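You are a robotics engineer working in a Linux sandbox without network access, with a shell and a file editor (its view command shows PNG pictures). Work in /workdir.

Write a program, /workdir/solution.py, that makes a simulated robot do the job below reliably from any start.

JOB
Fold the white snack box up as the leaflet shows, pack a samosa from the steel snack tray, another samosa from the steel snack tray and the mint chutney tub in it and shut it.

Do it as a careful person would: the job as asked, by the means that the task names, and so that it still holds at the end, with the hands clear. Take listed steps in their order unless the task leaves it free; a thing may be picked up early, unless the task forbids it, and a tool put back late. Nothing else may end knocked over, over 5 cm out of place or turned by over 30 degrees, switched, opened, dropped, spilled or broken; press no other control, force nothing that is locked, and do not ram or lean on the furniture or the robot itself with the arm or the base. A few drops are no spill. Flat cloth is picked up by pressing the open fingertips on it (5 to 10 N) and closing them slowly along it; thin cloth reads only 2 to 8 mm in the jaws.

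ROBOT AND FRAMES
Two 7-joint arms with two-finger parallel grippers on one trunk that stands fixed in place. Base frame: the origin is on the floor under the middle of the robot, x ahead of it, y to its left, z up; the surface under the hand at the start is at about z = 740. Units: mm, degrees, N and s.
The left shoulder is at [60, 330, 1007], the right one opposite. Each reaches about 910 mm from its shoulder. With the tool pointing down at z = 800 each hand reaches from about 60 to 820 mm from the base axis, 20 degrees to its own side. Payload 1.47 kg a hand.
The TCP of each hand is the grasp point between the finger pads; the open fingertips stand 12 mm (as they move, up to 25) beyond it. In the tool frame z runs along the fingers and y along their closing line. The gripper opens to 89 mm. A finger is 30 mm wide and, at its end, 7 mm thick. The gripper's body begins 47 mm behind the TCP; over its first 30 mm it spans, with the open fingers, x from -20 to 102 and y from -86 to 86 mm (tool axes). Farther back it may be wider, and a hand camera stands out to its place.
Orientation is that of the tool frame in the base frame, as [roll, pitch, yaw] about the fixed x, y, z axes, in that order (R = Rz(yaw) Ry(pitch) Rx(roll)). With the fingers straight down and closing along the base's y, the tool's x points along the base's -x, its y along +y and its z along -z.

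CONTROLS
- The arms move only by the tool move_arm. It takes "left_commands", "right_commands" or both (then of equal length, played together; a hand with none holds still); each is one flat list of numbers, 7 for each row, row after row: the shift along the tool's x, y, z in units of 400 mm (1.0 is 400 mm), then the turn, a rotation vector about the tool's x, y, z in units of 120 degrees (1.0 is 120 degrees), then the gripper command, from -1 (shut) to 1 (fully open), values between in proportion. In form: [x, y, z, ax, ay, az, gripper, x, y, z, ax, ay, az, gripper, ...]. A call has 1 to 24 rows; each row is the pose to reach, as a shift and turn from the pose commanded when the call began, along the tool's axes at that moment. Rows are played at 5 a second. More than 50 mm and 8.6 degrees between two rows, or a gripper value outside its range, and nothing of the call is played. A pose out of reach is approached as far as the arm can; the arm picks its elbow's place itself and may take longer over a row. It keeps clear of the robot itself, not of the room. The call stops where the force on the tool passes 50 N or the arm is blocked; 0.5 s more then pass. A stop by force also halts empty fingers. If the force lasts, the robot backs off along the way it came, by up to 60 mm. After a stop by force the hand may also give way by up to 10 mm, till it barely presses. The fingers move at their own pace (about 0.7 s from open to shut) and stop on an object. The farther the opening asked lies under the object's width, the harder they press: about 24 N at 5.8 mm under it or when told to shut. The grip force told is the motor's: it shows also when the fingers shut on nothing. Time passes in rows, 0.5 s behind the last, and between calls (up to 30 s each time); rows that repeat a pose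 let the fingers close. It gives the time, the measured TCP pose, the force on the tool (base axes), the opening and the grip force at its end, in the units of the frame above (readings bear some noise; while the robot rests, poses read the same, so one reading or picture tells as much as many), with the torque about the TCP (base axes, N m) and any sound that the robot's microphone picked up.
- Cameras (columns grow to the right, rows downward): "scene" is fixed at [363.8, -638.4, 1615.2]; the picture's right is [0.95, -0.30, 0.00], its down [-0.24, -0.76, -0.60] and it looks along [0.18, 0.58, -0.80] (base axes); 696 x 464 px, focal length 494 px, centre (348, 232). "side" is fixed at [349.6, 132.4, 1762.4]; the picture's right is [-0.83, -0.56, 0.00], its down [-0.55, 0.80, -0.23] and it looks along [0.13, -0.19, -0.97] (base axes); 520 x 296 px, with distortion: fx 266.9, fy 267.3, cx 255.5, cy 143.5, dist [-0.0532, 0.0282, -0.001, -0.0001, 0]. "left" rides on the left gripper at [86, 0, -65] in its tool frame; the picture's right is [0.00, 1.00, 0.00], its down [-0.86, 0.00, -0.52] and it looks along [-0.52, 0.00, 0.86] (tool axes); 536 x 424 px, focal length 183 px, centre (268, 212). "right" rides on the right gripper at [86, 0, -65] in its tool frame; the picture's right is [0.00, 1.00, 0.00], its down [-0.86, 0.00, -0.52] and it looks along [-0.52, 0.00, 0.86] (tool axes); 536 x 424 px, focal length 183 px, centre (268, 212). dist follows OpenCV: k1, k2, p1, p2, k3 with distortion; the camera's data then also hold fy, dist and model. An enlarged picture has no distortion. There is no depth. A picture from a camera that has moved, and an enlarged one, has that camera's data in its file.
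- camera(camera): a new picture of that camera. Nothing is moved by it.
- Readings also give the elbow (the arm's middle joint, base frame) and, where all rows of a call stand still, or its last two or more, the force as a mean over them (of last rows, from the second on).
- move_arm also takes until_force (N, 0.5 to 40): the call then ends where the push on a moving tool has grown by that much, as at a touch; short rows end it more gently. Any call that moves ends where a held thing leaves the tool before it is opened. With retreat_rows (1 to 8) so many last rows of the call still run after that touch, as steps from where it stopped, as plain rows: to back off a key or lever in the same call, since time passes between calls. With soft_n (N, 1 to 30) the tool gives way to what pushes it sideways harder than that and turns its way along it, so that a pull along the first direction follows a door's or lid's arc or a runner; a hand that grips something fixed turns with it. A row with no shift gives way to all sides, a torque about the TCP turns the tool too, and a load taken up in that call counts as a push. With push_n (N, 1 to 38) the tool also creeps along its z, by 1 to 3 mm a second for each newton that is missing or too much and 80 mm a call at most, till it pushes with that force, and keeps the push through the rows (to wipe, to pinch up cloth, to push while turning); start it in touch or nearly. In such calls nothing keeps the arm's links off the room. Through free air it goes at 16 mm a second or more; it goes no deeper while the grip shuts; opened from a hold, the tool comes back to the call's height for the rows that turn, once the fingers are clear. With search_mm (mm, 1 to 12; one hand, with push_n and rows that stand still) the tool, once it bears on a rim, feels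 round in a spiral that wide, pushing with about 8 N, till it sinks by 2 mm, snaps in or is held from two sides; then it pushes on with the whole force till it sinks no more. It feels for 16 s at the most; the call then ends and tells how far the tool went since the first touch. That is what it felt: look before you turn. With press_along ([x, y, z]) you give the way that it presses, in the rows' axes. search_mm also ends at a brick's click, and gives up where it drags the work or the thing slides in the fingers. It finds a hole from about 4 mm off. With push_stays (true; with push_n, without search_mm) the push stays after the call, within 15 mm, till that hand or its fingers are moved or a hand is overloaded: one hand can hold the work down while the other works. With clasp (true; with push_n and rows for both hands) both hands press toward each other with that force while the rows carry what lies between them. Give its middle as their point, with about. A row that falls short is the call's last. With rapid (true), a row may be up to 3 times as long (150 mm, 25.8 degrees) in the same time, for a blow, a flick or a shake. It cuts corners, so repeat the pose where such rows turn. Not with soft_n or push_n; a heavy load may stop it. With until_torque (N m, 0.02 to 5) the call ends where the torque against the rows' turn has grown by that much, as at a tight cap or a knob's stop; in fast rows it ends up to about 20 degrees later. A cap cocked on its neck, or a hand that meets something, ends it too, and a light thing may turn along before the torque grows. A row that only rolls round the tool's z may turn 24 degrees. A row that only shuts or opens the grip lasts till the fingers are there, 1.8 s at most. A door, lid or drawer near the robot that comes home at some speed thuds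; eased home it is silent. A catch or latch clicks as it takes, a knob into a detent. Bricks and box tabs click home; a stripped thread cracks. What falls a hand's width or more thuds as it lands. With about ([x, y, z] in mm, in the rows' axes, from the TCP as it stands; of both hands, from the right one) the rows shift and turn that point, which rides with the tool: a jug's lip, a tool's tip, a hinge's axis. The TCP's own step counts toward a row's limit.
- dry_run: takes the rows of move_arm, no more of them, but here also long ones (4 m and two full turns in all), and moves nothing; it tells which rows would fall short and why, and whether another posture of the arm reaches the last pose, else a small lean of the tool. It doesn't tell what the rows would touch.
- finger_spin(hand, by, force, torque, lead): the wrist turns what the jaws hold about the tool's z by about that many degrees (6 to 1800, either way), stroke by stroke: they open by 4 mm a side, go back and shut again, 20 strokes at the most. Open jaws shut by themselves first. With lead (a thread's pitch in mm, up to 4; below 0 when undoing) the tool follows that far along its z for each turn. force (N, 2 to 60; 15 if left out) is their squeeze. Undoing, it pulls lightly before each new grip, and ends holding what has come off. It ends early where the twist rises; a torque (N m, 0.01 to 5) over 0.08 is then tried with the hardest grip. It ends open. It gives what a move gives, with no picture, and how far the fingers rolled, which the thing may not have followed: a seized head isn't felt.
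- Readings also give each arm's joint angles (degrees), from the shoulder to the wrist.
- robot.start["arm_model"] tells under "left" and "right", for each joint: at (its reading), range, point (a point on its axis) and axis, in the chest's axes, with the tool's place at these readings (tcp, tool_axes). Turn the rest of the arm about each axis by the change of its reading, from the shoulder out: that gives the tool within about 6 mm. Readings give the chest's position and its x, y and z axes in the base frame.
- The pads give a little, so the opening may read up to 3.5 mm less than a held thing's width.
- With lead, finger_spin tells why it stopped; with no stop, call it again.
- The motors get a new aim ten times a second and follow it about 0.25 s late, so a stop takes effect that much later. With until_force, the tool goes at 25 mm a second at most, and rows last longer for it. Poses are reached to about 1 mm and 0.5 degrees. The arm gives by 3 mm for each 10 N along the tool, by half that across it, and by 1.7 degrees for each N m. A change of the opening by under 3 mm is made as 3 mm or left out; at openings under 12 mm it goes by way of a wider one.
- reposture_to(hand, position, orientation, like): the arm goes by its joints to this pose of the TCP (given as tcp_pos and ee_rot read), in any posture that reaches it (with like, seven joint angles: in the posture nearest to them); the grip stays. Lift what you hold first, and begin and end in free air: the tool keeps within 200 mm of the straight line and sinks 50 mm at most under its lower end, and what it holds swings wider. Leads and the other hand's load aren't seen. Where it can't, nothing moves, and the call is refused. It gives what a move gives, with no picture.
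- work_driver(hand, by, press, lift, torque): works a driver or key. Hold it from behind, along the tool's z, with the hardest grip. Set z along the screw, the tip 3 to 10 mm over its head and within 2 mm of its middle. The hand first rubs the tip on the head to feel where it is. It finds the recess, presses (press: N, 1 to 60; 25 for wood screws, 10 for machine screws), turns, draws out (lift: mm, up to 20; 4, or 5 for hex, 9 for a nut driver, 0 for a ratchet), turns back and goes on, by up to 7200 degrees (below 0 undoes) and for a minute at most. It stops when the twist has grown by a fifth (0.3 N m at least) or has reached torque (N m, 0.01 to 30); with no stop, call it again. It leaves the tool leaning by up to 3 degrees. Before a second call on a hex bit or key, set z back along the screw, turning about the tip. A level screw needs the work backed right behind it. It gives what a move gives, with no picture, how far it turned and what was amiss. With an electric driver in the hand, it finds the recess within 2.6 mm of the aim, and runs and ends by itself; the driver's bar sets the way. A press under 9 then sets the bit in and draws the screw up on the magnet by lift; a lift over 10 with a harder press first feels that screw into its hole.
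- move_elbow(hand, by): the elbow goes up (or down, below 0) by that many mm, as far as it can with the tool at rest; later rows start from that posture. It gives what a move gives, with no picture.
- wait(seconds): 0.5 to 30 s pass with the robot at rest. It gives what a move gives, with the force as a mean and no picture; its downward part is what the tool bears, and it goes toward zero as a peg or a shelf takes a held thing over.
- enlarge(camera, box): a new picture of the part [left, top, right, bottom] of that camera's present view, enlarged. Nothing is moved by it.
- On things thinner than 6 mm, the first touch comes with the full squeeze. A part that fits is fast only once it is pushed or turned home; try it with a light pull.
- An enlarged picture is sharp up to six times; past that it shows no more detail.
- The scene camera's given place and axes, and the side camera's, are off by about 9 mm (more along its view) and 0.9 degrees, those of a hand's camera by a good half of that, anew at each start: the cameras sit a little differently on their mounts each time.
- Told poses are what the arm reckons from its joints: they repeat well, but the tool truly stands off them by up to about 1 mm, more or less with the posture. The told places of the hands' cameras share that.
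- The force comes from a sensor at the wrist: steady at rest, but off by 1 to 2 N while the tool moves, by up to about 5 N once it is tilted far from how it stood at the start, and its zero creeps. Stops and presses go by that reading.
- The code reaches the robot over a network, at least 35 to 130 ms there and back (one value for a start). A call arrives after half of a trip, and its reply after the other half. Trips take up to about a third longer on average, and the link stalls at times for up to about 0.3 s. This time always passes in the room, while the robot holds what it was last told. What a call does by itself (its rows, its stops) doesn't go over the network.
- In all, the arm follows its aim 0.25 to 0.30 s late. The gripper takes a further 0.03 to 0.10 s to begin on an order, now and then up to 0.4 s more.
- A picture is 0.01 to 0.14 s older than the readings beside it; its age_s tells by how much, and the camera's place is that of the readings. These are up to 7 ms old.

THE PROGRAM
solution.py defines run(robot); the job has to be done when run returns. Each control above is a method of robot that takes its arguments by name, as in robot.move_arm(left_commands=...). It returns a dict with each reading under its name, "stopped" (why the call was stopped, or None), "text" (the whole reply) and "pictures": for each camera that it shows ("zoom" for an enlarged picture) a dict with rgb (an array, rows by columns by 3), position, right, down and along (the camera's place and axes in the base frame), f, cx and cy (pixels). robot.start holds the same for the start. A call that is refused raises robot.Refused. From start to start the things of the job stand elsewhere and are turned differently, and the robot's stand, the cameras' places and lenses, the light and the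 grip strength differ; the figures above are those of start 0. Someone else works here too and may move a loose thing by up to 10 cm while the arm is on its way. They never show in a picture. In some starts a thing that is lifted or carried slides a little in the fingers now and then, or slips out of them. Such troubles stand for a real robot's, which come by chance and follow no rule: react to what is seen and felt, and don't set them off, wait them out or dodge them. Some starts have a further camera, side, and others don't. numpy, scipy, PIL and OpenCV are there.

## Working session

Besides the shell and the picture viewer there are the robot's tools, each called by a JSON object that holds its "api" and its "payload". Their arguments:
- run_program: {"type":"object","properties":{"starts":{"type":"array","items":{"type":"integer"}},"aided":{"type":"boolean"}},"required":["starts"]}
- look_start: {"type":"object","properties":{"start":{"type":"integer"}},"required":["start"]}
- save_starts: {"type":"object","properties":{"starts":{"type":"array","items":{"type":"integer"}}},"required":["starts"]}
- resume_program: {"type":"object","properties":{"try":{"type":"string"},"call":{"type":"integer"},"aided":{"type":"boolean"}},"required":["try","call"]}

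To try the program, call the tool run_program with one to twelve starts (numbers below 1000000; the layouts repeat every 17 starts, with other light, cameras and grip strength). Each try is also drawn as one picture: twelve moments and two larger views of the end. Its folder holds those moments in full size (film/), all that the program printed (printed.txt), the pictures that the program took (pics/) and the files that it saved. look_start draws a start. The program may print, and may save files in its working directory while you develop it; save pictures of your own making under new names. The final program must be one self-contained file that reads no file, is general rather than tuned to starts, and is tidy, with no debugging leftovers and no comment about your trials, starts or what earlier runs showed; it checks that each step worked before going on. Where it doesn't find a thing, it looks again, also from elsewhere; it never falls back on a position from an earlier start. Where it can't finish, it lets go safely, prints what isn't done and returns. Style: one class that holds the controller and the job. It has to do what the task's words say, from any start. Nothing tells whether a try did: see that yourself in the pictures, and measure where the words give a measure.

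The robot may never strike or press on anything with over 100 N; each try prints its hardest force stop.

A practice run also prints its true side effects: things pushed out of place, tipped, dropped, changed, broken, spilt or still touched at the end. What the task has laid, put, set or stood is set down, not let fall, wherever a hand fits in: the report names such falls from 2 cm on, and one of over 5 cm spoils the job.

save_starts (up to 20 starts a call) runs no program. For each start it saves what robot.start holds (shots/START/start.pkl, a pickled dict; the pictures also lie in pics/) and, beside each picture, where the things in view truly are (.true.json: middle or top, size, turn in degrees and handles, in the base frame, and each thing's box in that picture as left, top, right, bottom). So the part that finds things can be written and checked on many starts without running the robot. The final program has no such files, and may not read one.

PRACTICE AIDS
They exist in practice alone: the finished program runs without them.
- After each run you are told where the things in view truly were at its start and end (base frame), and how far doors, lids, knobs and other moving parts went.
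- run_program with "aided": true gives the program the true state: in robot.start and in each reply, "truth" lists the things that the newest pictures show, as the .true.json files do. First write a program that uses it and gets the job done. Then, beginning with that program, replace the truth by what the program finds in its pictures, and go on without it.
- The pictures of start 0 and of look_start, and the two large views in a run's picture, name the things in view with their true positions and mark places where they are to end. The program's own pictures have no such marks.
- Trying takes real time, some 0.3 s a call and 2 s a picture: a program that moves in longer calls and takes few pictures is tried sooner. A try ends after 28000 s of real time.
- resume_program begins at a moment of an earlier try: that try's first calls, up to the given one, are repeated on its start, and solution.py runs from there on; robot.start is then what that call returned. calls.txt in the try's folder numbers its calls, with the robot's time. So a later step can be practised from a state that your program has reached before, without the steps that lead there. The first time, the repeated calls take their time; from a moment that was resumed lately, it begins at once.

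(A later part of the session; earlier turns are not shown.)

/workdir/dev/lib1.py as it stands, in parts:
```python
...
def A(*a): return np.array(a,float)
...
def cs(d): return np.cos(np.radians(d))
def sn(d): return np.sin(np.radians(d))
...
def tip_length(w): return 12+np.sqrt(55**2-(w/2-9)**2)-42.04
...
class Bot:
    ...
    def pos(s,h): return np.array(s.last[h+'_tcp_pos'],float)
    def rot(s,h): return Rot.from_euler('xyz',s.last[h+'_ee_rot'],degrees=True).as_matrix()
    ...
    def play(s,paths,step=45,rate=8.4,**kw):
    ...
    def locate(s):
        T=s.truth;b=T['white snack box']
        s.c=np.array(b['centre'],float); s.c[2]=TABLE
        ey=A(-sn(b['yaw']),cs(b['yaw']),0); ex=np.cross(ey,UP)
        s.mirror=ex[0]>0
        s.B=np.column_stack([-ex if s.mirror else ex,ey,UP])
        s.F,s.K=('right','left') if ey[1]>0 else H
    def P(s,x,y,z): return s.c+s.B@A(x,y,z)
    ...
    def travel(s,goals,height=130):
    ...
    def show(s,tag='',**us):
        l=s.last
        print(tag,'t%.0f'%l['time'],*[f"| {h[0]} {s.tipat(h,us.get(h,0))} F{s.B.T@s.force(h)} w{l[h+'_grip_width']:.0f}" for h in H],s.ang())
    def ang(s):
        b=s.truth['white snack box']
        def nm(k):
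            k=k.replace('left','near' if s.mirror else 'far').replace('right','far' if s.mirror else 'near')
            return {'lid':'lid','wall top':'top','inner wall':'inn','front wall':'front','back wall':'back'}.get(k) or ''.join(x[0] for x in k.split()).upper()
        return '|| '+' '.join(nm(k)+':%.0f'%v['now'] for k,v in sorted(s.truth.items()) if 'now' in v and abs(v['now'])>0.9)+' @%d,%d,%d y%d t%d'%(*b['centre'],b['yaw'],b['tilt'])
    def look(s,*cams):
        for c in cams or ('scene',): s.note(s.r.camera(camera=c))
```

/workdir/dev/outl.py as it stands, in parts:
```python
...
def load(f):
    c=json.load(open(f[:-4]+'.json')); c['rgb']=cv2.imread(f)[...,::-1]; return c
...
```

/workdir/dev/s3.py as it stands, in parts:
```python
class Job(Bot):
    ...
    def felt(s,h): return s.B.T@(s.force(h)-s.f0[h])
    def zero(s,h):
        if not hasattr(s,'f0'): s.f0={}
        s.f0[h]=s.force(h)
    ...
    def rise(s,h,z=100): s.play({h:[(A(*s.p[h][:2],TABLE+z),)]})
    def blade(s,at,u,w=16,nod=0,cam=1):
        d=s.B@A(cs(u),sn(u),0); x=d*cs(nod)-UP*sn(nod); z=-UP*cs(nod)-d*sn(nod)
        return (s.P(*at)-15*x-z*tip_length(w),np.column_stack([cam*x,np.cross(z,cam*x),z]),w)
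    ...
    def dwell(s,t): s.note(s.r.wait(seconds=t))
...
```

```bash
cd /workdir; ls; ls dev; ls runs | tail -5; cat dev/mk.sh; cat dev/lib1.py
```

```text
dev
pics
runs
shots
solution.py
start0
t_geo.py
t_list.py
tile.py
v
arm.json
e1.py
e10.py
e11.py
e12.py
e13.py
e14.py
e15.py
e2.py
e3.py
e4.py
e5.py
e6.py
e7.py
e8.py
e9.py
lib0.py
lib1.py
mk.sh
ortho.py
outl.py
s1.py
s2.py
s3.py
topv.py
044_start8
045_start8
046_start8
047_start8
048_start8
#!/bin/bash
cd /workdir/dev; cat "$@" > ../solution.py
import numpy as np, json, time
from scipy.spatial.transform import Rotation as Rot
np.set_printoptions(precision=1,suppress=True,linewidth=200)
def A(*a): return np.array(a,float)
def unit(v): return np.asarray(v,float)/np.linalg.norm(v)
def turn(ax,d): return Rot.from_rotvec(unit(ax)*np.radians(d)).as_matrix()
def cs(d): return np.cos(np.radians(d))
def sn(d): return np.sin(np.radians(d))
def wrap(d): return (d+180)%360-180
def heading(v): return np.degrees(np.arctan2(v[1],v[0]))
UP=A(0,0,1); TABLE=740.
H=('left','right')
SHOULDER={'left':A(60,330,1007),'right':A(60,-330,1007)}
def tip_length(w): return 12+np.sqrt(55**2-(w/2-9)**2)-42.04
from scipy.optimize import least_squares
ARM={'left': {'at': [30.84, -21.34, -18.43, 128.63, -6.97, 71.78, -164.22], 'range': [[-175.0, 175.0], [-116.0, 118.0], [-175.0, 175.0], [-3.0, 181.0], [-175.0, 175.0], [-95.0, 178.0], [-175.0, 175.0]], 'point': [[60.0, 330.0, 0.0], [60.0, 330.0, 0.0], [-31.6, 384.7, 272.9], [16.8, 375.1, 291.0], [355.6, 289.2, 257.4], [355.6, 289.2, 257.4], [428.8, 268.5, 160.4]], 'axis': [[0.0, 0.0, -1.0], [0.5126, 0.8586, 0.0], [0.3125, -0.1865, -0.9314], [0.2335, 0.9655, -0.115], [-0.9144, 0.2583, 0.3118], [0.272, 0.9623, 0.0004], [-0.001, -0.0001, 1.0]], 'slides': [False, False, False, False, False, False, False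], 'tcp': [429.0, 268.5, 10.6], 'tool_axes': [[-1.0, 0.0001, -0.001], [0.0001, 1.0, 0.0001], [0.001, 0.0001, -1.0]]}, 'right': {'at': [-58.26, 36.19, 89.62, 106.86, -37.57, 76.3, -138.29], 'range': [[-175.0, 175.0], [-116.0, 118.0], [-175.0, 175.0], [-3.0, 181.0], [-175.0, 175.0], [-95.0, 178.0], [-175.0, 175.0]], 'point': [[60.0, -330.0, 0.0], [60.0, -330.0, 0.0], [151.0, -477.1, 236.5], [195.8, -449.7, 236.3], [486.8, -254.4, 214.6], [486.8, -254.4, 214.6], [543.7, -204.2, 117.5]], 'axis': [[0.0, 0.0, 1.0], [0.8504, 0.5261, 0.0], [0.3106, -0.5021, 0.8071], [-0.419, 0.6899, 0.5904], [0.7264, 0.6448, -0.2379], [-0.6643, 0.7475, -0.0024], [0.0008, -0.0025, -1.0]], 'slides': [False, False, False, False, False, False, False], 'tcp': [543.8, -204.6, -32.3], 'tool_axes': [[-1.0, 0.0015, -0.0008], [0.0015, 1.0, -0.0025], [0.0008, -0.0025, -1.0]]}}
class Bot:
    def __init__(s,robot):
        s.r=robot; s.last=robot.start; s.truth={}; s.nshort=0
        s.p={};s.R={};s.w={}
        s.note(robot.start)
        if 'left_tcp_pos' not in s.last: s.note(robot.wait(seconds=0.5))
        for h in H:
            s.sync(h); s.w[h]=s.last[h+'_grip_width']; s.w[h]=0 if s.w[h]<6 else 80 if 80<s.w[h]<85.5 else s.w[h]
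        s.locate()
    def note(s,r):
        if 'left_tcp_pos' in r: s.last=r
        for t in r.get('truth') or []:
            s.truth[t['name'].replace('white snack box ','')]=t
        return r
    def pos(s,h): return np.array(s.last[h+'_tcp_pos'],float)
    def rot(s,h): return Rot.from_euler('xyz',s.last[h+'_ee_rot'],degrees=True).as_matrix()
    def force(s,h): return np.array(s.last[h+'_force'],float)
    def sync(s,h): s.p[h]=s.pos(h); s.R[h]=s.rot(h)
    def rows(s,paths,step,rate):
        n=max(len(v) for v in paths.values())
        cur={h:(s.p[h],s.R[h],s.w[h]) for h in paths}; out={h:[] for h in paths}
        for i in range(n):
            nxt={}
            for h,v in paths.items():
                q=list(v[min(i,len(v)-1)])+[None]*3
                nxt[h]=tuple(cur[h][k] if q[k] is None else q[k] for k in range(3))
            rv={h:Rot.from_matrix(cur[h][1].T@nxt[h][1]).as_rotvec() for h in paths}
            m=max(1,*[int(np.ceil(max(np.linalg.norm(nxt[h][0]-cur[h][0])/step,np.degrees(np.linalg.norm(rv[h]))/rate)-1e-6)) for h in paths])
            for h in paths:
                for f in np.arange(1,m+1)/m:
                    out[h].append((cur[h][0]+(nxt[h][0]-cur[h][0])*f,cur[h][1]@Rot.from_rotvec(rv[h]*f).as_matrix(),cur[h][2]+(nxt[h][2]-cur[h][2])*f))
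            cur=nxt
        return out
    def enc(s,h,rows):
        o=[]
        for p,R,w in rows:
            o+=[*(s.R[h].T@(p-s.p[h])/400),*(np.degrees(Rot.from_matrix(s.R[h].T@R).as_rotvec())/120),np.clip(w/44.5-1,-1,1)]
        return [float(x) for x in o]
    def play(s,paths,step=45,rate=8.4,**kw):
        rows=s.rows(paths,step,rate); n=len(next(iter(rows.values())))
        per=int(np.ceil(n/np.ceil(n/24)))
        for i in range(0,n,per):
            j=min(n,i+per)
            r=s.note(s.r.move_arm(**{h+'_commands':s.enc(h,v[i:j]) for h,v in rows.items()},**kw))
            for h,v in rows.items(): s.p[h],s.R[h],s.w[h]=v[j-1]
            if r['stopped'] or 'push_n' in kw or 'soft_n' in kw:
                for h in rows: s.sync(h)
            for h in rows:
                e=np.linalg.norm(s.pos(h)-s.p[h]); a=np.degrees(Rot.from_matrix(s.rot(h).T@s.R[h]).magnitude())
                if e>6+0.6*np.linalg.norm(s.force(h)) or a>3.5:
                    print('SHORT',h,'%.1f mm %.1f deg'%(e,a),s.last[h+'_joint angles'],[l for l in r['text'].split('\n') if 'short' in l or 'reach' in l]); raise SystemExit
            for l in r['text'].split('\n'):
                if 'sound' in l or 'click' in l: print('HEARD',l)
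            if r['stopped']:
                if 'left the tool' in r['stopped']:
                    k=i+int(r['stopped'].split('row ')[1].split()[0])-1
                    return s.play({h:v[k:] for h,v in rows.items()},step,rate,**kw)
                if 'until_force' not in kw:
                    print('STOPPED',r['stopped']); s.show(); raise SystemExit
                return r
        return r
    def locate(s):
        T=s.truth;b=T['white snack box']
        s.c=np.array(b['centre'],float); s.c[2]=TABLE
        ey=A(-sn(b['yaw']),cs(b['yaw']),0); ex=np.cross(ey,UP)
        s.mirror=ex[0]>0
        s.B=np.column_stack([-ex if s.mirror else ex,ey,UP])
        s.F,s.K=('right','left') if ey[1]>0 else H
    def P(s,x,y,z): return s.c+s.B@A(x,y,z)
    def tool(s,at,u,cam,w,lean=0,nod=0):
        """at: lower pad edge of the finger toward heading u (box frame); cam: heading near which the camera lies"""
        a=s.B@A(cs(u),sn(u),0); x=np.cross(a,UP); x*=np.sign(x@s.B@A(cs(cam),sn(cam),0))
        z=-UP
        a,z=a*cs(lean)+z*sn(lean),z*cs(lean)-a*sn(lean)
        x,z=x*cs(nod)+z*sn(nod),z*cs(nod)-x*sn(nod)
        return (s.P(*at)-a*w/2-z*tip_length(w),np.column_stack([x,np.cross(z,x),z]),w)
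    def twist(s,h,p,R):
        tilt=Rot.align_vectors([-UP],[R[:,2]])[0].as_matrix()
        return wrap(heading(tilt@R[:,0])-heading(p-SHOULDER[h])),Rot.from_matrix(tilt.T).as_rotvec()
    def route(s,h,goal,height,away=0):
        p0,R0=s.p[h],s.R[h]; p1,R1,w=goal
        a=A(p0[0],p0[1],max(p0[2],TABLE+height)); b=A(p1[0],p1[1],max(p1[2],TABLE+height))
        t0,v0=s.twist(h,p0,R0); t1,v1=s.twist(h,p1,R1)
        j7=s.last[h+'_joint angles'][6]*(1 if h=='left' else -1)
        t0+=360*round((j7-t0)/360)
        off=A(0,away if h=='left' else -away,0)
        out=[(a,R0,None)]
        def pose(p,f): return (p,Rot.from_rotvec(v0+(v1-v0)*f).as_matrix()@turn(UP,heading(p-SHOULDER[h])+t0+(t1-t0)*f)@np.diag([1.,-1,-1]),w)
        if away: out.append(pose(a+off,0))
        out+=[pose(a+off+(b-a)*f,f) for f in (.25,.5,.75,1)]
        if away: out.append(pose(b,1))
        return out+[goal]
    def free(s,paths):
        rows=s.rows(paths,4000,720)
        r=s.r.dry_run(**{h+'_commands':s.enc(h,v) for h,v in rows.items()})
        if getattr(s,'verbose',0): print('DRY',{k:v for k,v in r.items() if k!='truth'})
        return 'short' not in r['text']
    def fk(s,h,q):
        m=ARM[h]; R=np.eye(3); t=np.zeros(3)
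        for p,a,d in zip(np.array(m['point']),m['axis'],q-np.array(m['at'])):
            Q=turn(a,d); t=t+R@(p-Q@p); R=R@Q
        return R@m['tcp']+t+A(0,0,1007),R@np.array(m['tool_axes']).T
    def ik(s,h,p,R):
        sg=-1 if h=='left' else 1; d=np.linalg.norm((p-SHOULDER[h])[:2])
        j2,j4=np.interp(d,[300,660],[-10,50]),np.interp(d,[300,660],[165,75])
        q0=A(sg*heading(p-SHOULDER[h]),j2,j4,0,180-j2-j4,-sg*s.twist(h,p,R)[0])
        def miss(q):
            pp,RR=s.fk(h,np.insert(q,2,0)); return np.r_[pp-p,Rot.from_matrix(RR.T@R).as_rotvec()*200]
        return np.insert(least_squares(miss,q0,max_nfev=20).x,2,0)
    def hop(s,h,p,R):
        q=s.ik(h,p,R); t=s.last['time']
        r=s.note(s.r.reposture_to(hand=h,position=[float(v) for v in p],orientation=[float(v) for v in Rot.from_matrix(R).as_euler('xyz',degrees=True)],like=[float(v) for v in q]))
        if getattr(s,'verbose',0): print('hop',q,s.last[h+'_joint angles'],'%.1f s'%(s.last['time']-t),s.pos(h)-p,r['stopped'])
        s.p[h],s.R[h]=p,R
    def travel(s,goals,height=130):
        for h,g in goals.items():
            over=A(*g[0][:2],max(g[0][2],TABLE+height))
            q=np.array(s.last[h+'_joint angles']); dq=s.ik(h,over,g[1])-q
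            if abs(q[2])<25 and np.abs(dq).max()<100:
                s.play({h:[(A(*s.p[h][:2],max(s.p[h][2],TABLE+height)),),(over,g[1],g[2]),g]}); continue
            up=max(height,150)
            if s.p[h][2]<TABLE+up-5: s.play({h:[(A(*s.p[h][:2],TABLE+up),)]})
            s.hop(h,A(*g[0][:2],max(g[0][2],TABLE+up)),g[1])
            s.play({h:[g]})
    def tipat(s,h,u):
        R=s.rot(h); w=s.last[h+'_grip_width']; a=R[:,1]*np.sign(R[:,1]@s.B@A(cs(u),sn(u),0))
        return s.B.T@(s.pos(h)+a*w/2+R[:,2]*tip_length(w)-s.c)
    def show(s,tag='',**us):
        l=s.last
        print(tag,'t%.0f'%l['time'],*[f"| {h[0]} {s.tipat(h,us.get(h,0))} F{s.B.T@s.force(h)} w{l[h+'_grip_width']:.0f}" for h in H],s.ang())
    def ang(s):
        b=s.truth['white snack box']
        def nm(k):
            k=k.replace('left','near' if s.mirror else 'far').replace('right','far' if s.mirror else 'near')
            return {'lid':'lid','wall top':'top','inner wall':'inn','front wall':'front','back wall':'back'}.get(k) or ''.join(x[0] for x in k.split()).upper()
        return '|| '+' '.join(nm(k)+':%.0f'%v['now'] for k,v in sorted(s.truth.items()) if 'now' in v and abs(v['now'])>0.9)+' @%d,%d,%d y%d t%d'%(*b['centre'],b['yaw'],b['tilt'])
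    def look(s,*cams):
        for c in cams or ('scene',): s.note(s.r.camera(camera=c))
```

```bash
cd /workdir; cat dev/s3.py; echo ------; cat dev/e12.py; echo -----; cat dev/e13.py
```

```text
class Job(Bot):
    def park(s,h):
        y=-230 if h==s.F else 210
        return s.tool((0,y,110),0,90*np.sign(y),40)
    def felt(s,h): return s.B.T@(s.force(h)-s.f0[h])
    def zero(s,h):
        if not hasattr(s,'f0'): s.f0={}
        s.f0[h]=s.force(h)
    def bear(s,h,way,force,give=0.35,most=3,tries=8):
        for i in range(tries):
            miss=force+s.felt(h)@way
            if miss<0.15*force: return True
            s.play({h:[(s.p[h]+s.B@way*np.clip(miss*give,.4,most),)]},step=1.5)
        print('bear failed',s.felt(h)); return False
    def hold(s,h,x,y,u,cam,force=24,w=46):
        at=lambda z: s.tool((x+w/2*cs(u),y+w/2*sn(u),z),u,cam,w)
        s.travel({h:at(4)},height=120); s.zero(h)
        s.play({h:[(None,)]*8},push_n=force,push_stays=True,soft_n=1.5); s.show('hold')
    def rise(s,h,z=100): s.play({h:[(A(*s.p[h][:2],TABLE+z),)]})
    def blade(s,at,u,w=16,nod=0,cam=1):
        d=s.B@A(cs(u),sn(u),0); x=d*cs(nod)-UP*sn(nod); z=-UP*cs(nod)-d*sn(nod)
        return (s.P(*at)-15*x-z*tip_length(w),np.column_stack([cam*x,np.cross(z,cam*x),z]),w)
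    def lift(s,h,x,y,u,radius,w=16,nod=12,top=30,cam=1):
        """u: push heading"""
        d=A(cs(u),sn(u),0)
        at=lambda i,z: s.blade((x+i*d[0],y+i*d[1],z),u,w,nod,cam)
        where=lambda: s.B.T@(s.pos(h)-at(0,0)[0])
        s.travel({h:at(-5,4)},height=120)
        for attempt in range(8):
            s.zero(h)
            s.play({h:[at(-5,-4)]},step=1,until_force=2.5)
            s.play({h:[(None,)]*7},push_n=5,press_along=[float(v) for v in s.R[h].T@s.B@d]); c=s.felt(h)
            i=where()@d; z=where()[2]
            arc=lambda angles: [at(i+radius-(radius-2)*cs(a),z+(radius-2*a/45)*sn(a)) for a in angles]
            s.play({h:arc([0,5,10,15])},step=1.2); e=s.felt(h)
            print('lift',c,'i%.1f z%.1f'%(i,z),e,s.ang())
            if -e@d>1.0: break
            s.play({h:[at(-5,15),at(-5,4)]})
        else: raise SystemExit
        a=top; s.play({h:arc(range(20,top+1,5))},step=2); print(a,s.felt(h),s.ang())
        s.play({h:[at(i+radius*(1-cs(a))-10,radius*sn(a)),at(-4,radius*sn(a)-5),at(-4,10)]},step=8)
        return i
    def side(s,h,sg,y0,y):
        u=90+90*sg
        i=s.lift(h,sg*152,y0,u,56)
        at=lambda x,y,z: s.blade((sg*x,y,z),u)
        s.play({h:[at(154,y0+15,2)]},step=8)
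        s.play({h:[at(96-i+.5+56*cs(a),y0+15,56*sn(a)-12) for a in range(15,61,5)]},step=3); print('50',s.felt(h),s.ang())
        s.play({h:[at(110,y,36),at(96,y,33),at(72,y,29),at(63,y,20),at(58,y,12)]},step=7); s.dwell(5); print('side top',s.felt(h),s.ang())
        s.play({h:[at(63,y,20),at(72,y,29),at(90,y,35),at(125,y,66)]},step=15); print('side free',s.ang())
    def dwell(s,t): s.note(s.r.wait(seconds=t))
    def ear(s,h,sg,sy,yc=50,t=4):
        at=lambda x,y,z=32,w=60: s.tool((sg*x,sy*y,z),90+90*sg,90*sy,w)
        s.travel({h:at(72,124,10)},height=100); s.zero(h)
        s.play({h:[at(38,124,10),at(24,120,10),at(12,112,10)]},step=10); print('ear 45',s.felt(h),s.ang())
        s.play({h:[at(30,135,14),at(35,160,20,50),at(105,158,32,30),at(100,132,w=30)]},step=25)
        s.play({h:[at(106+36*cs(90+e),92+36*sn(90+e),w=np.interp(e,[30,90],[30,42])) for e in range(30,91,15)]+[at(68,80,w=32),at(69,62,w=28),at(73,yc,w=24)]},step=10)
        s.dwell(t); print('ear top',s.felt(h),s.ang())
        s.play({h:[at(68,60,w=29),at(68,80,w=29),at(68,96,40,w=29),at(68,100,70,w=29)]},step=15); print('ear free',s.ang())
    def hook(s,a,top,inn,r,deep=0):
        e=lambda a: A(-cs(a),sn(a)); t=a+top+inn
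        return A(-79.6,1)+56.2*e(a)+4.7*e(a+top)+r*e(t)+(1-deep)*e(t-90)
    def front(b,h,i=None):
        if i is None: i=b.lift(h,0,-193.5,90,56,top=55,cam=-1); b.show('lifted')
        at=lambda y,z,nod=0: b.blade((0,y+i,z),90,nod=nod,cam=-1)
        b.play({h:[at(-198,8)]},step=8)
        b.play({h:[at(*(b.hook(0,k/5,k*.8,53)-A(.5,14))) for k in range(20,61,10)]},step=3); print('60',b.felt(h),b.ang())
        prev=A(0,12,48,39,0,0)
        for q in ((30,12,48,39,0,0),(55,6,35,14,0,0),(90,4,32,12,0,8),(90,14,50,12,2,12),(90,35,48,12,2,12),(90,55,48,12,2,12)):
            b.play({h:[at(*b.hook(*v[:5]),v[5]) for v in [prev+(q-prev)*f for f in (.25,.5,.75,1)]]},step=5); prev=A(*q); print(q,b.felt(h),b.ang())
        b.dwell(3); print(b.felt(h),b.ang())
        b.play({h:[at(-68,72,12),at(-85,80,8),at(-110,85),at(-150,75)]},step=10); b.show('free')
    def roll(b,h,r=32):
        def at(y,z,w,lean=-15): return b.tool((0,y,z),90,180,w,lean)
        def pose(a,top,inn):
            t=a+top+inn; y,z=b.hook(a,top,inn,r)-A(6,1.5)*np.interp(t,[185,200],[1,0])
            lean=np.interp(t,[210,260],[-20,0])
            yo=-79.6-56.2*cs(a)-np.interp(t,[160,195],[18,1.5])
            return at(y,z,40 if t<120 else max(0,(y-yo)/cs(lean)),lean)
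        b.travel({h:at(-145,76,40,-20)},height=100); b.zero(h)
        prev=A(50,28,26); b.play({h:[pose(*prev)]},step=6); print('touch',b.felt(h),b.ang())
        for q in ((65,40,38),(80,48,44),(88,54,48),(90,62,50),(90,75,50),(90,88,52),(90,90,65),(90,90,80)):
            b.play({h:[pose(*(prev+(q-prev)*f)) for f in (.25,.5,.75,1)]},step=4); prev=A(*q); print(q,b.felt(h),b.last[h+'_grip_force'],b.ang())
            if np.linalg.norm(b.felt(h))>25: return
        b.play({h:[at(-77,24,0,0)]*3},step=3); print('pinch',b.felt(h),b.last[h+'_grip_force'],b.last[h+'_grip_width'],b.ang())
        b.play({h:[at(-62,24,30,0)]*2+[at(-62,80,30,0)]},step=10); b.show('free')
------
def run(robot):
    b=Job(robot); F,K=b.F,b.K
    b.travel({K:b.park(K)})
    b.hold(F,0,-55,0,-90); b.look(F,'scene'); b.locate()
    for sg in (1,-1):
        b.side(K,sg,5,50); b.look(K); b.locate()
    for sg in (-1,1):
        b.ear(K,sg,1); b.look(K,'scene')
    b.rise(K,130); b.rise(F,130); b.travel({F:b.park(F)}); b.look('scene'); b.locate()
    b.hold(K,0,55,0,90)
    for sg in (-1,1):
        b.ear(F,sg,-1); b.look(F,'scene')
    b.locate()
    b.lift(F,0,-193.5,90,56,top=60); b.look(F,'scene'); b.locate(); b.show('lifted')
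    b.roll(F); b.look(F,K,'scene')
-----
def run(robot):
    b=Job(robot); F,K=b.F,b.K
    b.play({K:[(None,)]*4},push_n=24,push_stays=True); b.look(F,'scene'); b.locate()
    b.front(F); b.look(F,'scene'); b.locate()
    b.roll(F); b.look(F,K,'scene')
```

```bash
cd /workdir; ls -la dev/e14.py dev/e15.py dev/e13.py; cat dev/e14.py; echo ----; cat dev/e15.py; echo; ls runs/048_start8 runs/048_start8/film; cat runs/048_start8/printed.txt; cat runs/047_start8/printed.txt; ls v
```

```text
-rw-r--r-- 1 agent agent  212 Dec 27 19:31 dev/e13.py
-rw-r--r-- 1 agent agent 1368 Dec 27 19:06 dev/e14.py
-rw-r--r-- 1 agent agent  525 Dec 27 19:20 dev/e15.py
def run(robot):
    b=Job(robot); F,K=b.F,b.K
    b.play({K:[(None,)]*4},push_n=24,push_stays=True); b.look(F,'scene'); b.show('go')
    h=F
    def at(y,z,w,lean=-15): return b.tool((0,y,z),90,180,w,lean)
    e=lambda a: A(-cs(a),sn(a))
    def pose(a,k,r=40):
        top=np.interp(k,[0,30,90,165],[0,13,14,90])
        root=A(-79.6,1)+56.2*e(a)+4.7*e(a+top); t=a+k
        if t<=75: y,z=root+53*e(t)-A(7,13)
        else: y,z=root+r*e(t)+e(t-90)-A(6,1.5)*np.interp(t,[185,200],[1,0])
        lean=np.interp(t,[210,260],[-15,0])
        yo=-79.6-56.2*cs(a)-np.interp(t,[170,205],[18,1.5])
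        w=np.interp(t,[60,120],[14,60]) if t<120 else max(0,(y-yo)/cs(lean))
        return at(y,z,w,lean)
    b.travel({h:at(-203,9,14)},height=100); b.zero(h)
    prev=A(0,23); b.play({h:[pose(*prev)]},step=3); print('touch',b.felt(h),b.ang())
    for q in ((0,50),(0,75),(15,88),(45,88),(70,88),(85,95),(90,110),(90,125),(90,140),(90,155),(90,170)):
        b.play({h:[pose(*(prev+(q-prev)*f)) for f in (.25,.5,.75,1)]},step=4); prev=A(*q); print(q,b.felt(h),b.last[h+'_grip_force'],b.ang())
        if np.linalg.norm(b.felt(h))>15: b.look(K); return
    b.play({h:[at(-77,18,0,0)]*3},step=3); print('pinch',b.felt(h),b.last[h+'_grip_force'],b.last[h+'_grip_width'],b.ang())
    b.play({h:[at(-62,18,30,0)]*2+[at(-62,80,30,0)]},step=10); b.show('free'); b.look('scene',F,K)
----
def run(robot):
    b=Job(robot); F,K=b.F,b.K
    b.play({F:[(None,)]*4},push_n=24,push_stays=True); b.look(K,'scene'); b.show('go')
    h=K
    at=lambda x,z=45: b.tool((-x,35,z),0,90,40)
    a=lambda: b.truth['left side']['now']
    b.play({h:[at(80,75),at(80)]}); b.zero(h); print(a())
    for x,t in ((57,0),(104,0),(57,0),(57,5),(110,0),(57,0),(110,5),(57,0),(57,5)):
        b.play({h:[at(x)]},step=6)
        if t: b.dwell(t)
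        top=a(); f=b.felt(h)
        b.play({h:[at(80)]},step=4); print(x,t,top,f,'->',a())

runs/048_start8:
calls.txt
film
film.png
pics
printed.txt
solution.py

runs/048_start8/film:
00_170s.png
01_170s.png
02_172s.png
03_181s.png
04_195s.png
05_205s.png
06_205s.png
07_214s.png
08_226s.png
09_239s.png
10_239s.png
11_240s.png
lift [-0.4 -6.   1.3] i-0.7 z0.7 [-0.  -8.3  0.6] || inn:7 FBE:88 FFE:88 FS:90 NBE:88 NFE:89 NS:91 top:7 @407,-140,741 y171 t0
55 [ 1.8 -7.3  7.4] || inn:45 FBE:88 FFE:88 FS:90 NBE:88 NFE:89 NS:91 top:11 @407,-140,741 y171 t0
lifted t189 | l [   8.  -207.8   12.5] F[0.4 0.4 0.2] w16 | r [22.9 56.6  1.7] F[ 1.   3.4 25.1] w48 || inn:18 FBE:88 FFE:88 FS:90 NBE:88 NFE:89 NS:91 @407,-140,741 y171 t0
60 [-1.5 -3.6  0.8] || inn:48 FBE:88 FFE:88 FS:90 NBE:88 NFE:89 NS:91 top:12 @407,-140,741 y171 t0
(30, 12, 48, 39, 0, 0) [-1.  -2.3 -0.4] || front:30 inn:51 FBE:88 FFE:88 FS:90 NBE:88 NFE:89 NS:91 top:11 @407,-140,741 y171 t0
(55, 6, 35, 14, 0, 0) [-0.8 -2.6  0.4] || front:30 inn:79 FBE:88 FFE:88 FS:90 NBE:88 NFE:89 NS:91 top:13 @407,-140,741 y171 t0
(90, 4, 32, 12, 0, 8) [ 0.  -1.5  0.9] || front:60 inn:84 FBE:88 FFE:89 FS:90 NBE:88 NFE:89 NS:91 top:11 @407,-140,741 y171 t0
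(90, 14, 50, 12, 2, 12) [ 0.2 -1.1  1.1] || front:63 inn:94 FBE:88 FFE:89 FS:90 NBE:88 NFE:89 NS:91 top:10 @407,-140,741 y171 t0
(90, 35, 48, 12, 2, 12) [-0.8 -1.   1.2] || front:64 inn:98 FBE:88 FFE:89 FS:90 NBE:88 NFE:89 NS:91 top:10 @407,-140,741 y171 t0
(90, 55, 48, 12, 2, 12) [ 0.4 -1.7  4. ] || front:64 inn:104 FBE:88 FFE:89 FS:90 NBE:88 NFE:89 NS:91 top:10 @407,-140,741 y171 t0
[ 0.2 -1.5  3.8] || front:64 inn:104 FBE:88 FFE:90 FS:90 NBE:88 NFE:89 NS:91 top:10 @407,-140,741 y171 t0
free t214 | l [   7.9 -161.9   75. ] F[ 0.4 -0.   0. ] w16 | r [22.9 56.5  1.8] F[ 0.9  3.1 24.5] w48 || front:34 inn:60 FBE:88 FFE:88 FS:90 NBE:88 NFE:89 NS:91 top:2 @407,-140,741 y171 t0
touch [-0.2 -0.2  0.4] || front:41 inn:70 FBE:88 FFE:88 FS:90 NBE:88 NFE:89 NS:91 top:2 @407,-140,741 y171 t0
(65, 40, 38) [ 0.2 -0.7  0.8] 0.1 || front:56 inn:85 FBE:88 FFE:88 FS:90 NBE:88 NFE:89 NS:91 top:5 @407,-140,741 y171 t0
(80, 48, 44) [-0.2 -0.8  1.2] 0.1 || front:67 inn:98 FBE:88 FFE:89 FS:90 NBE:88 NFE:89 NS:91 top:7 @407,-140,741 y171 t0
(88, 54, 48) [-0.2 -1.2  2.2] 0.5 || front:82 inn:101 FBE:88 FFE:89 FS:90 NBE:88 NFE:89 NS:91 top:8 @407,-140,741 y171 t0
(90, 62, 50) [-1.2 -0.7  2.2] 1.0 || front:88 inn:104 FBE:88 FFE:90 FS:90 NBE:88 NFE:90 NS:91 top:8 @407,-140,741 y171 t0
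(90, 75, 50) [-0.5  0.1  1.9] 0.2 || front:89 inn:116 FBE:88 FFE:90 FS:90 NBE:88 NFE:90 NS:91 top:9 @407,-140,741 y171 t0
(90, 88, 52) [-0.5 -0.5  3.1] 1.7 || front:89 inn:131 FBE:88 FFE:90 FS:90 NBE:88 NFE:90 NS:91 top:9 @407,-140,741 y171 t0
(90, 90, 65) [-0.2  2.1  2.4] 0.7 || front:90 inn:141 FBE:88 FFE:90 FS:90 NBE:88 NFE:90 NS:91 top:8 @407,-140,741 y171 t0
(90, 90, 80) [-0.4  4.9  1.8] 6.2 || front:90 inn:138 FBE:88 FFE:90 FS:90 NBE:88 NFE:90 NS:91 top:25 @407,-140,741 y171 t0
pinch [1.5 1.6 5.2] 16.9 5.9 || front:90 inn:127 FBE:88 FFE:90 FS:90 NBE:88 NFE:90 NS:91 top:53 @407,-140,741 y171 t0
free t239 | l [  0.3 -92.3  79.9] F[ 0.1 -0.1  0.1] w30 | r [23.  55.1  1.8] F[ 0.8  2.2 24. ] w48 || front:51 inn:78 FBE:88 FFE:88 FS:90 NBE:88 NFE:89 NS:91 top:26 @407,-140,741 y171 t0
lift [-0.4 -6.   1.3] i-0.5 z0.7 [-0.  -8.3  0.7] || inn:6 FBE:88 FFE:88 FS:90 NBE:88 NFE:89 NS:91 top:6 @407,-140,741 y171 t0
60 [ 2.8 -6.6  8.6] || inn:53 FBE:88 FFE:88 FS:90 NBE:88 NFE:89 NS:91 top:10 @407,-140,741 y171 t0
lifted t190 | l [   7.7 -208.2   12.7] F[0.1 0.4 0.5] w16 | r [22.9 56.7  1.6] F[ 1.   3.3 24.6] w48 || inn:23 FBE:88 FFE:88 FS:90 NBE:88 NFE:89 NS:91 @407,-140,741 y171 t0
75 [-0.5 -2.4  0.6] || front:1 inn:63 FBE:88 FFE:88 FS:90 NBE:88 NFE:89 NS:91 top:12 @407,-140,741 y171 t0
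(5, 90) [-0.9 -2.6 -0.1] || front:7 inn:78 FBE:88 FFE:88 FS:90 NBE:88 NFE:89 NS:91 top:12 @407,-140,741 y171 t0
(40, 92) [-0.9 -2.1  0.2] || front:42 inn:81 FBE:88 FFE:88 FS:90 NBE:88 NFE:89 NS:91 top:11 @407,-140,741 y171 t0
(78, 92) [-0.5 -1.6  0.6] || front:79 inn:82 FBE:88 FFE:89 FS:90 NBE:88 NFE:89 NS:91 top:10 @407,-140,741 y171 t0
free t211 | l [   8.4 -162.2   74.7] F[ 0.1  0.  -0.1] w16 | r [22.8 56.5  1.6] F[ 0.9  3.  24.8] w48 || front:42 inn:46 FBE:88 FFE:88 FS:90 NBE:88 NFE:89 NS:91 top:2 @407,-140,741 y171 t0
touch [ 0.4 -0.4  0. ] || front:47 inn:49 FBE:88 FFE:88 FS:90 NBE:88 NFE:89 NS:91 top:2 @407,-140,741 y171 t0
(60, 75) [-0.2 -0.6  0.5] 0.0 || front:65 inn:62 FBE:88 FFE:89 FS:90 NBE:88 NFE:89 NS:91 top:4 @407,-140,741 y171 t0
(75, 92) [-0.2 -0.6  2.1] 0.4 || front:78 inn:79 FBE:88 FFE:89 FS:90 NBE:88 NFE:89 NS:91 top:8 @407,-140,741 y171 t0
(85, 100) [ 0.6 -0.2  2.3] 0.2 || front:90 inn:90 FBE:88 FFE:90 FS:90 NBE:88 NFE:90 NS:91 top:10 @407,-140,741 y171 t0
(90, 110) [ 0.3 -0.7  2. ] 0.6 || front:90 inn:99 FBE:88 FFE:90 FS:90 NBE:88 NFE:90 NS:91 top:10 @407,-140,741 y171 t0
(90, 125) [0.1 0.1 1.7] 0.1 || front:90 inn:114 FBE:88 FFE:90 FS:90 NBE:88 NFE:90 NS:91 top:10 @407,-140,741 y171 t0
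(90, 140) [-0.1 -0.1  3. ] 1.0 || front:88 inn:128 FBE:88 FFE:90 FS:90 NBE:88 NFE:90 NS:91 top:9 @407,-140,741 y171 t0
(90, 155) [0.3 0.5 3.5] 0.9 || front:90 inn:143 FBE:88 FFE:90 FS:90 NBE:88 NFE:90 NS:91 top:9 @407,-140,741 y171 t0
(90, 170) [1.1 2.8 5.3] 5.9 || front:90 inn:138 FBE:88 FFE:90 FS:90 NBE:88 NFE:90 NS:91 top:23 @407,-140,741 y171 t0
pinch [ 1.  -0.5  7.5] 28.2 5.9 || front:90 inn:127 FBE:88 FFE:90 FS:90 NBE:88 NFE:90 NS:91 top:52 @407,-140,741 y171 t0
free t239 | l [  0.  -91.6  80.4] F[0.1 0.  0.3] w30 | r [22.8 55.2  1.5] F[ 0.8  2.4 24.1] w48 || front:51 inn:78 FBE:88 FFE:88 FS:90 NBE:88 NFE:89 NS:91 top:25 @407,-140,741 y171 t0
a.png
b.png
scenes0.png
scenes1.png
scenes2.png
top0.png
top1.png
```

View /workdir/runs/048_start8/film.png

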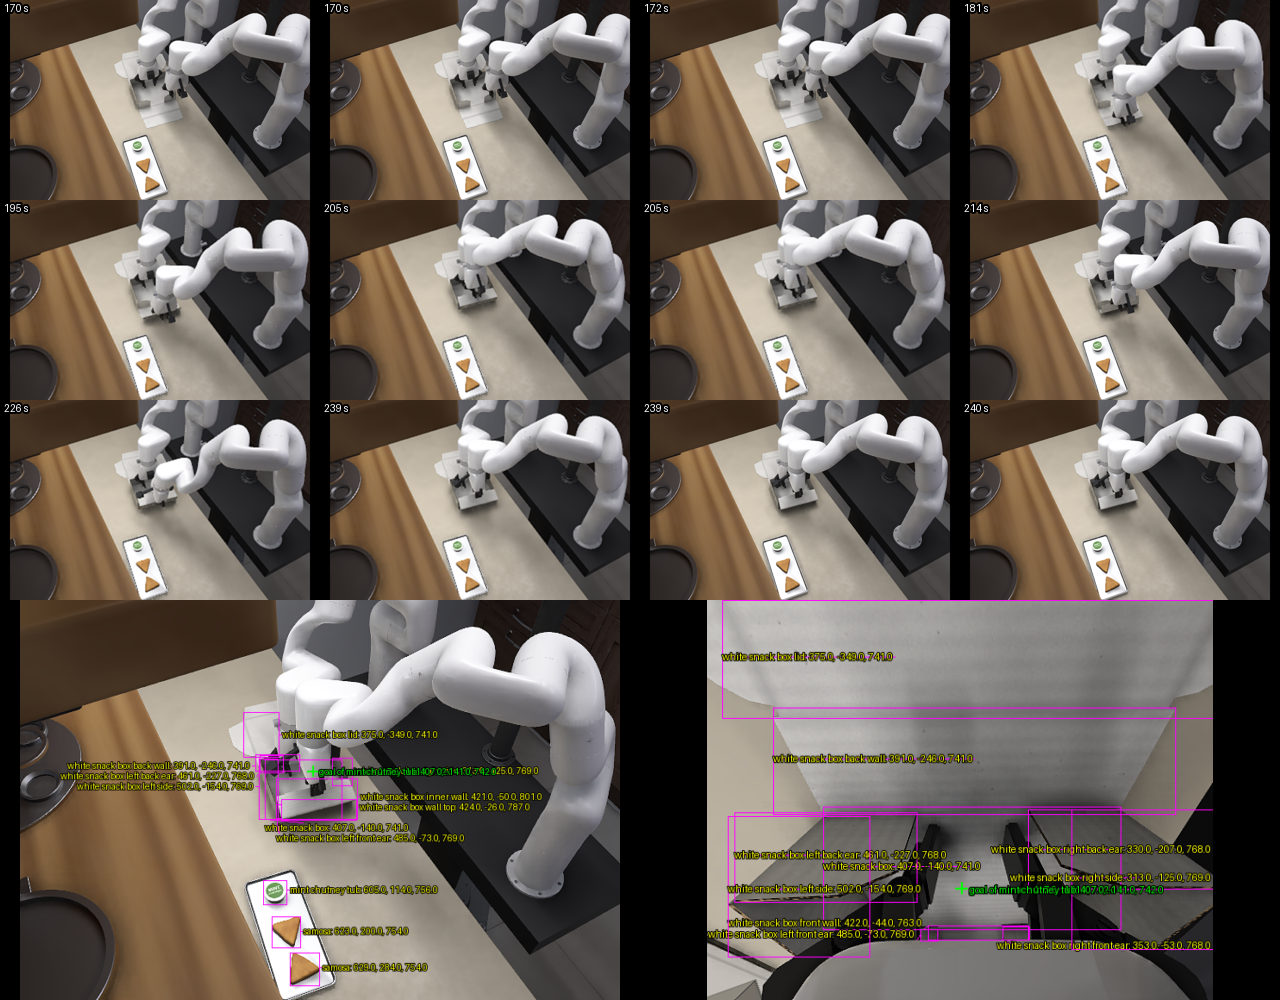

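View /workdir/start0/pics/000_scene.png

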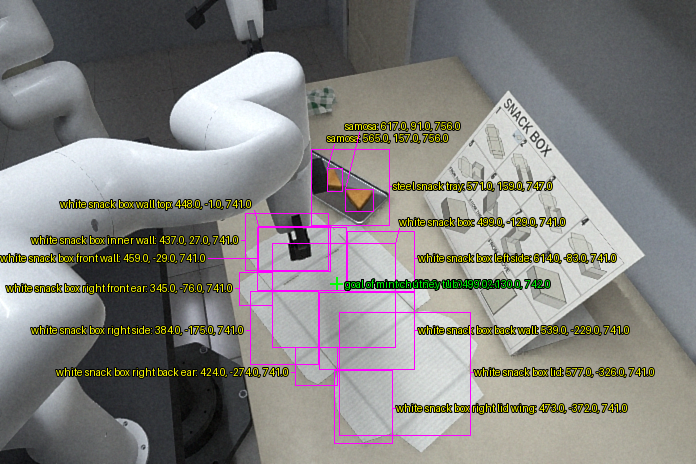

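```bash
cd /workdir; tail -12 runs/048_start8/calls.txt; python -c "
import json
for t in json.load(open('shots/8/pics/'+sorted(__import__('os').listdir('shots/8/pics'))[0].split('.')[0]+'.true.json')): print(t)" | head -40
cat > dev/e16.py <<'E'
def press(b,h,a0=51,force=30):
    def at(a,rad,nod,dy=0):
        p,R,w=b.blade((0,0,0),90,0,-nod,-1)
        return (b.P(0,-79.6-rad*cs(a)+dy,1+rad*sn(a))-R[:,2]*tip_length(0),R,0)
    nod=lambda a: max(0,(90-a)*.7)
    b.travel({h:at(a0,75,nod(a0))},height=100); b.zero(h)
    b.play({h:[at(a0,55,nod(a0))]},step=3,until_force=5); print('touch',b.felt(h),b.ang())
    q=b.B.T@(b.pos(h)+b.rot(h)[:,2]*tip_length(0)-b.P(0,-79.6,1)); rad=np.hypot(q[1],q[2]); print(q,rad)
    for a in (60,70,80,88,92):
        b.play({h:[at(a,rad-1.5,nod(a))]},step=3); print(a,b.felt(h),b.ang())
    for f,dy in ((12,1),(20,2),(28,3),(35,4)):
        b.play({h:[(b.p[h]+b.B@A(0,1,0),)]*8},push_n=f,push_stays=True); print(f,b.felt(h),b.B.T@(b.pos(h)+b.rot(h)[:,2]*tip_length(0)-b.c),b.ang())
    b.dwell(3); b.look(b.K); print(b.ang())
    b.rise(h,120); b.show('free')
def run(robot):
    b=Job(robot); F,K=b.F,b.K
    b.play({K:[(None,)]*4},push_n=24,push_stays=True); b.look(F,'scene'); b.locate(); b.show('go')
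    press(b,F); b.look(F,K,'scene')
E
cd dev; sh mk.sh lib1.py s3.py e16.py
```

```text
101 225.7 s move_arm
102 227.3 s move_arm
103 228.7 s move_arm
104 230.1 s move_arm
105 231.6 s move_arm
106 233.0 s move_arm
107 234.4 s move_arm
108 235.8 s move_arm
109 239.3 s move_arm
110 239.3 s camera
111 239.4 s camera
112 239.5 s camera
time_s
things
```

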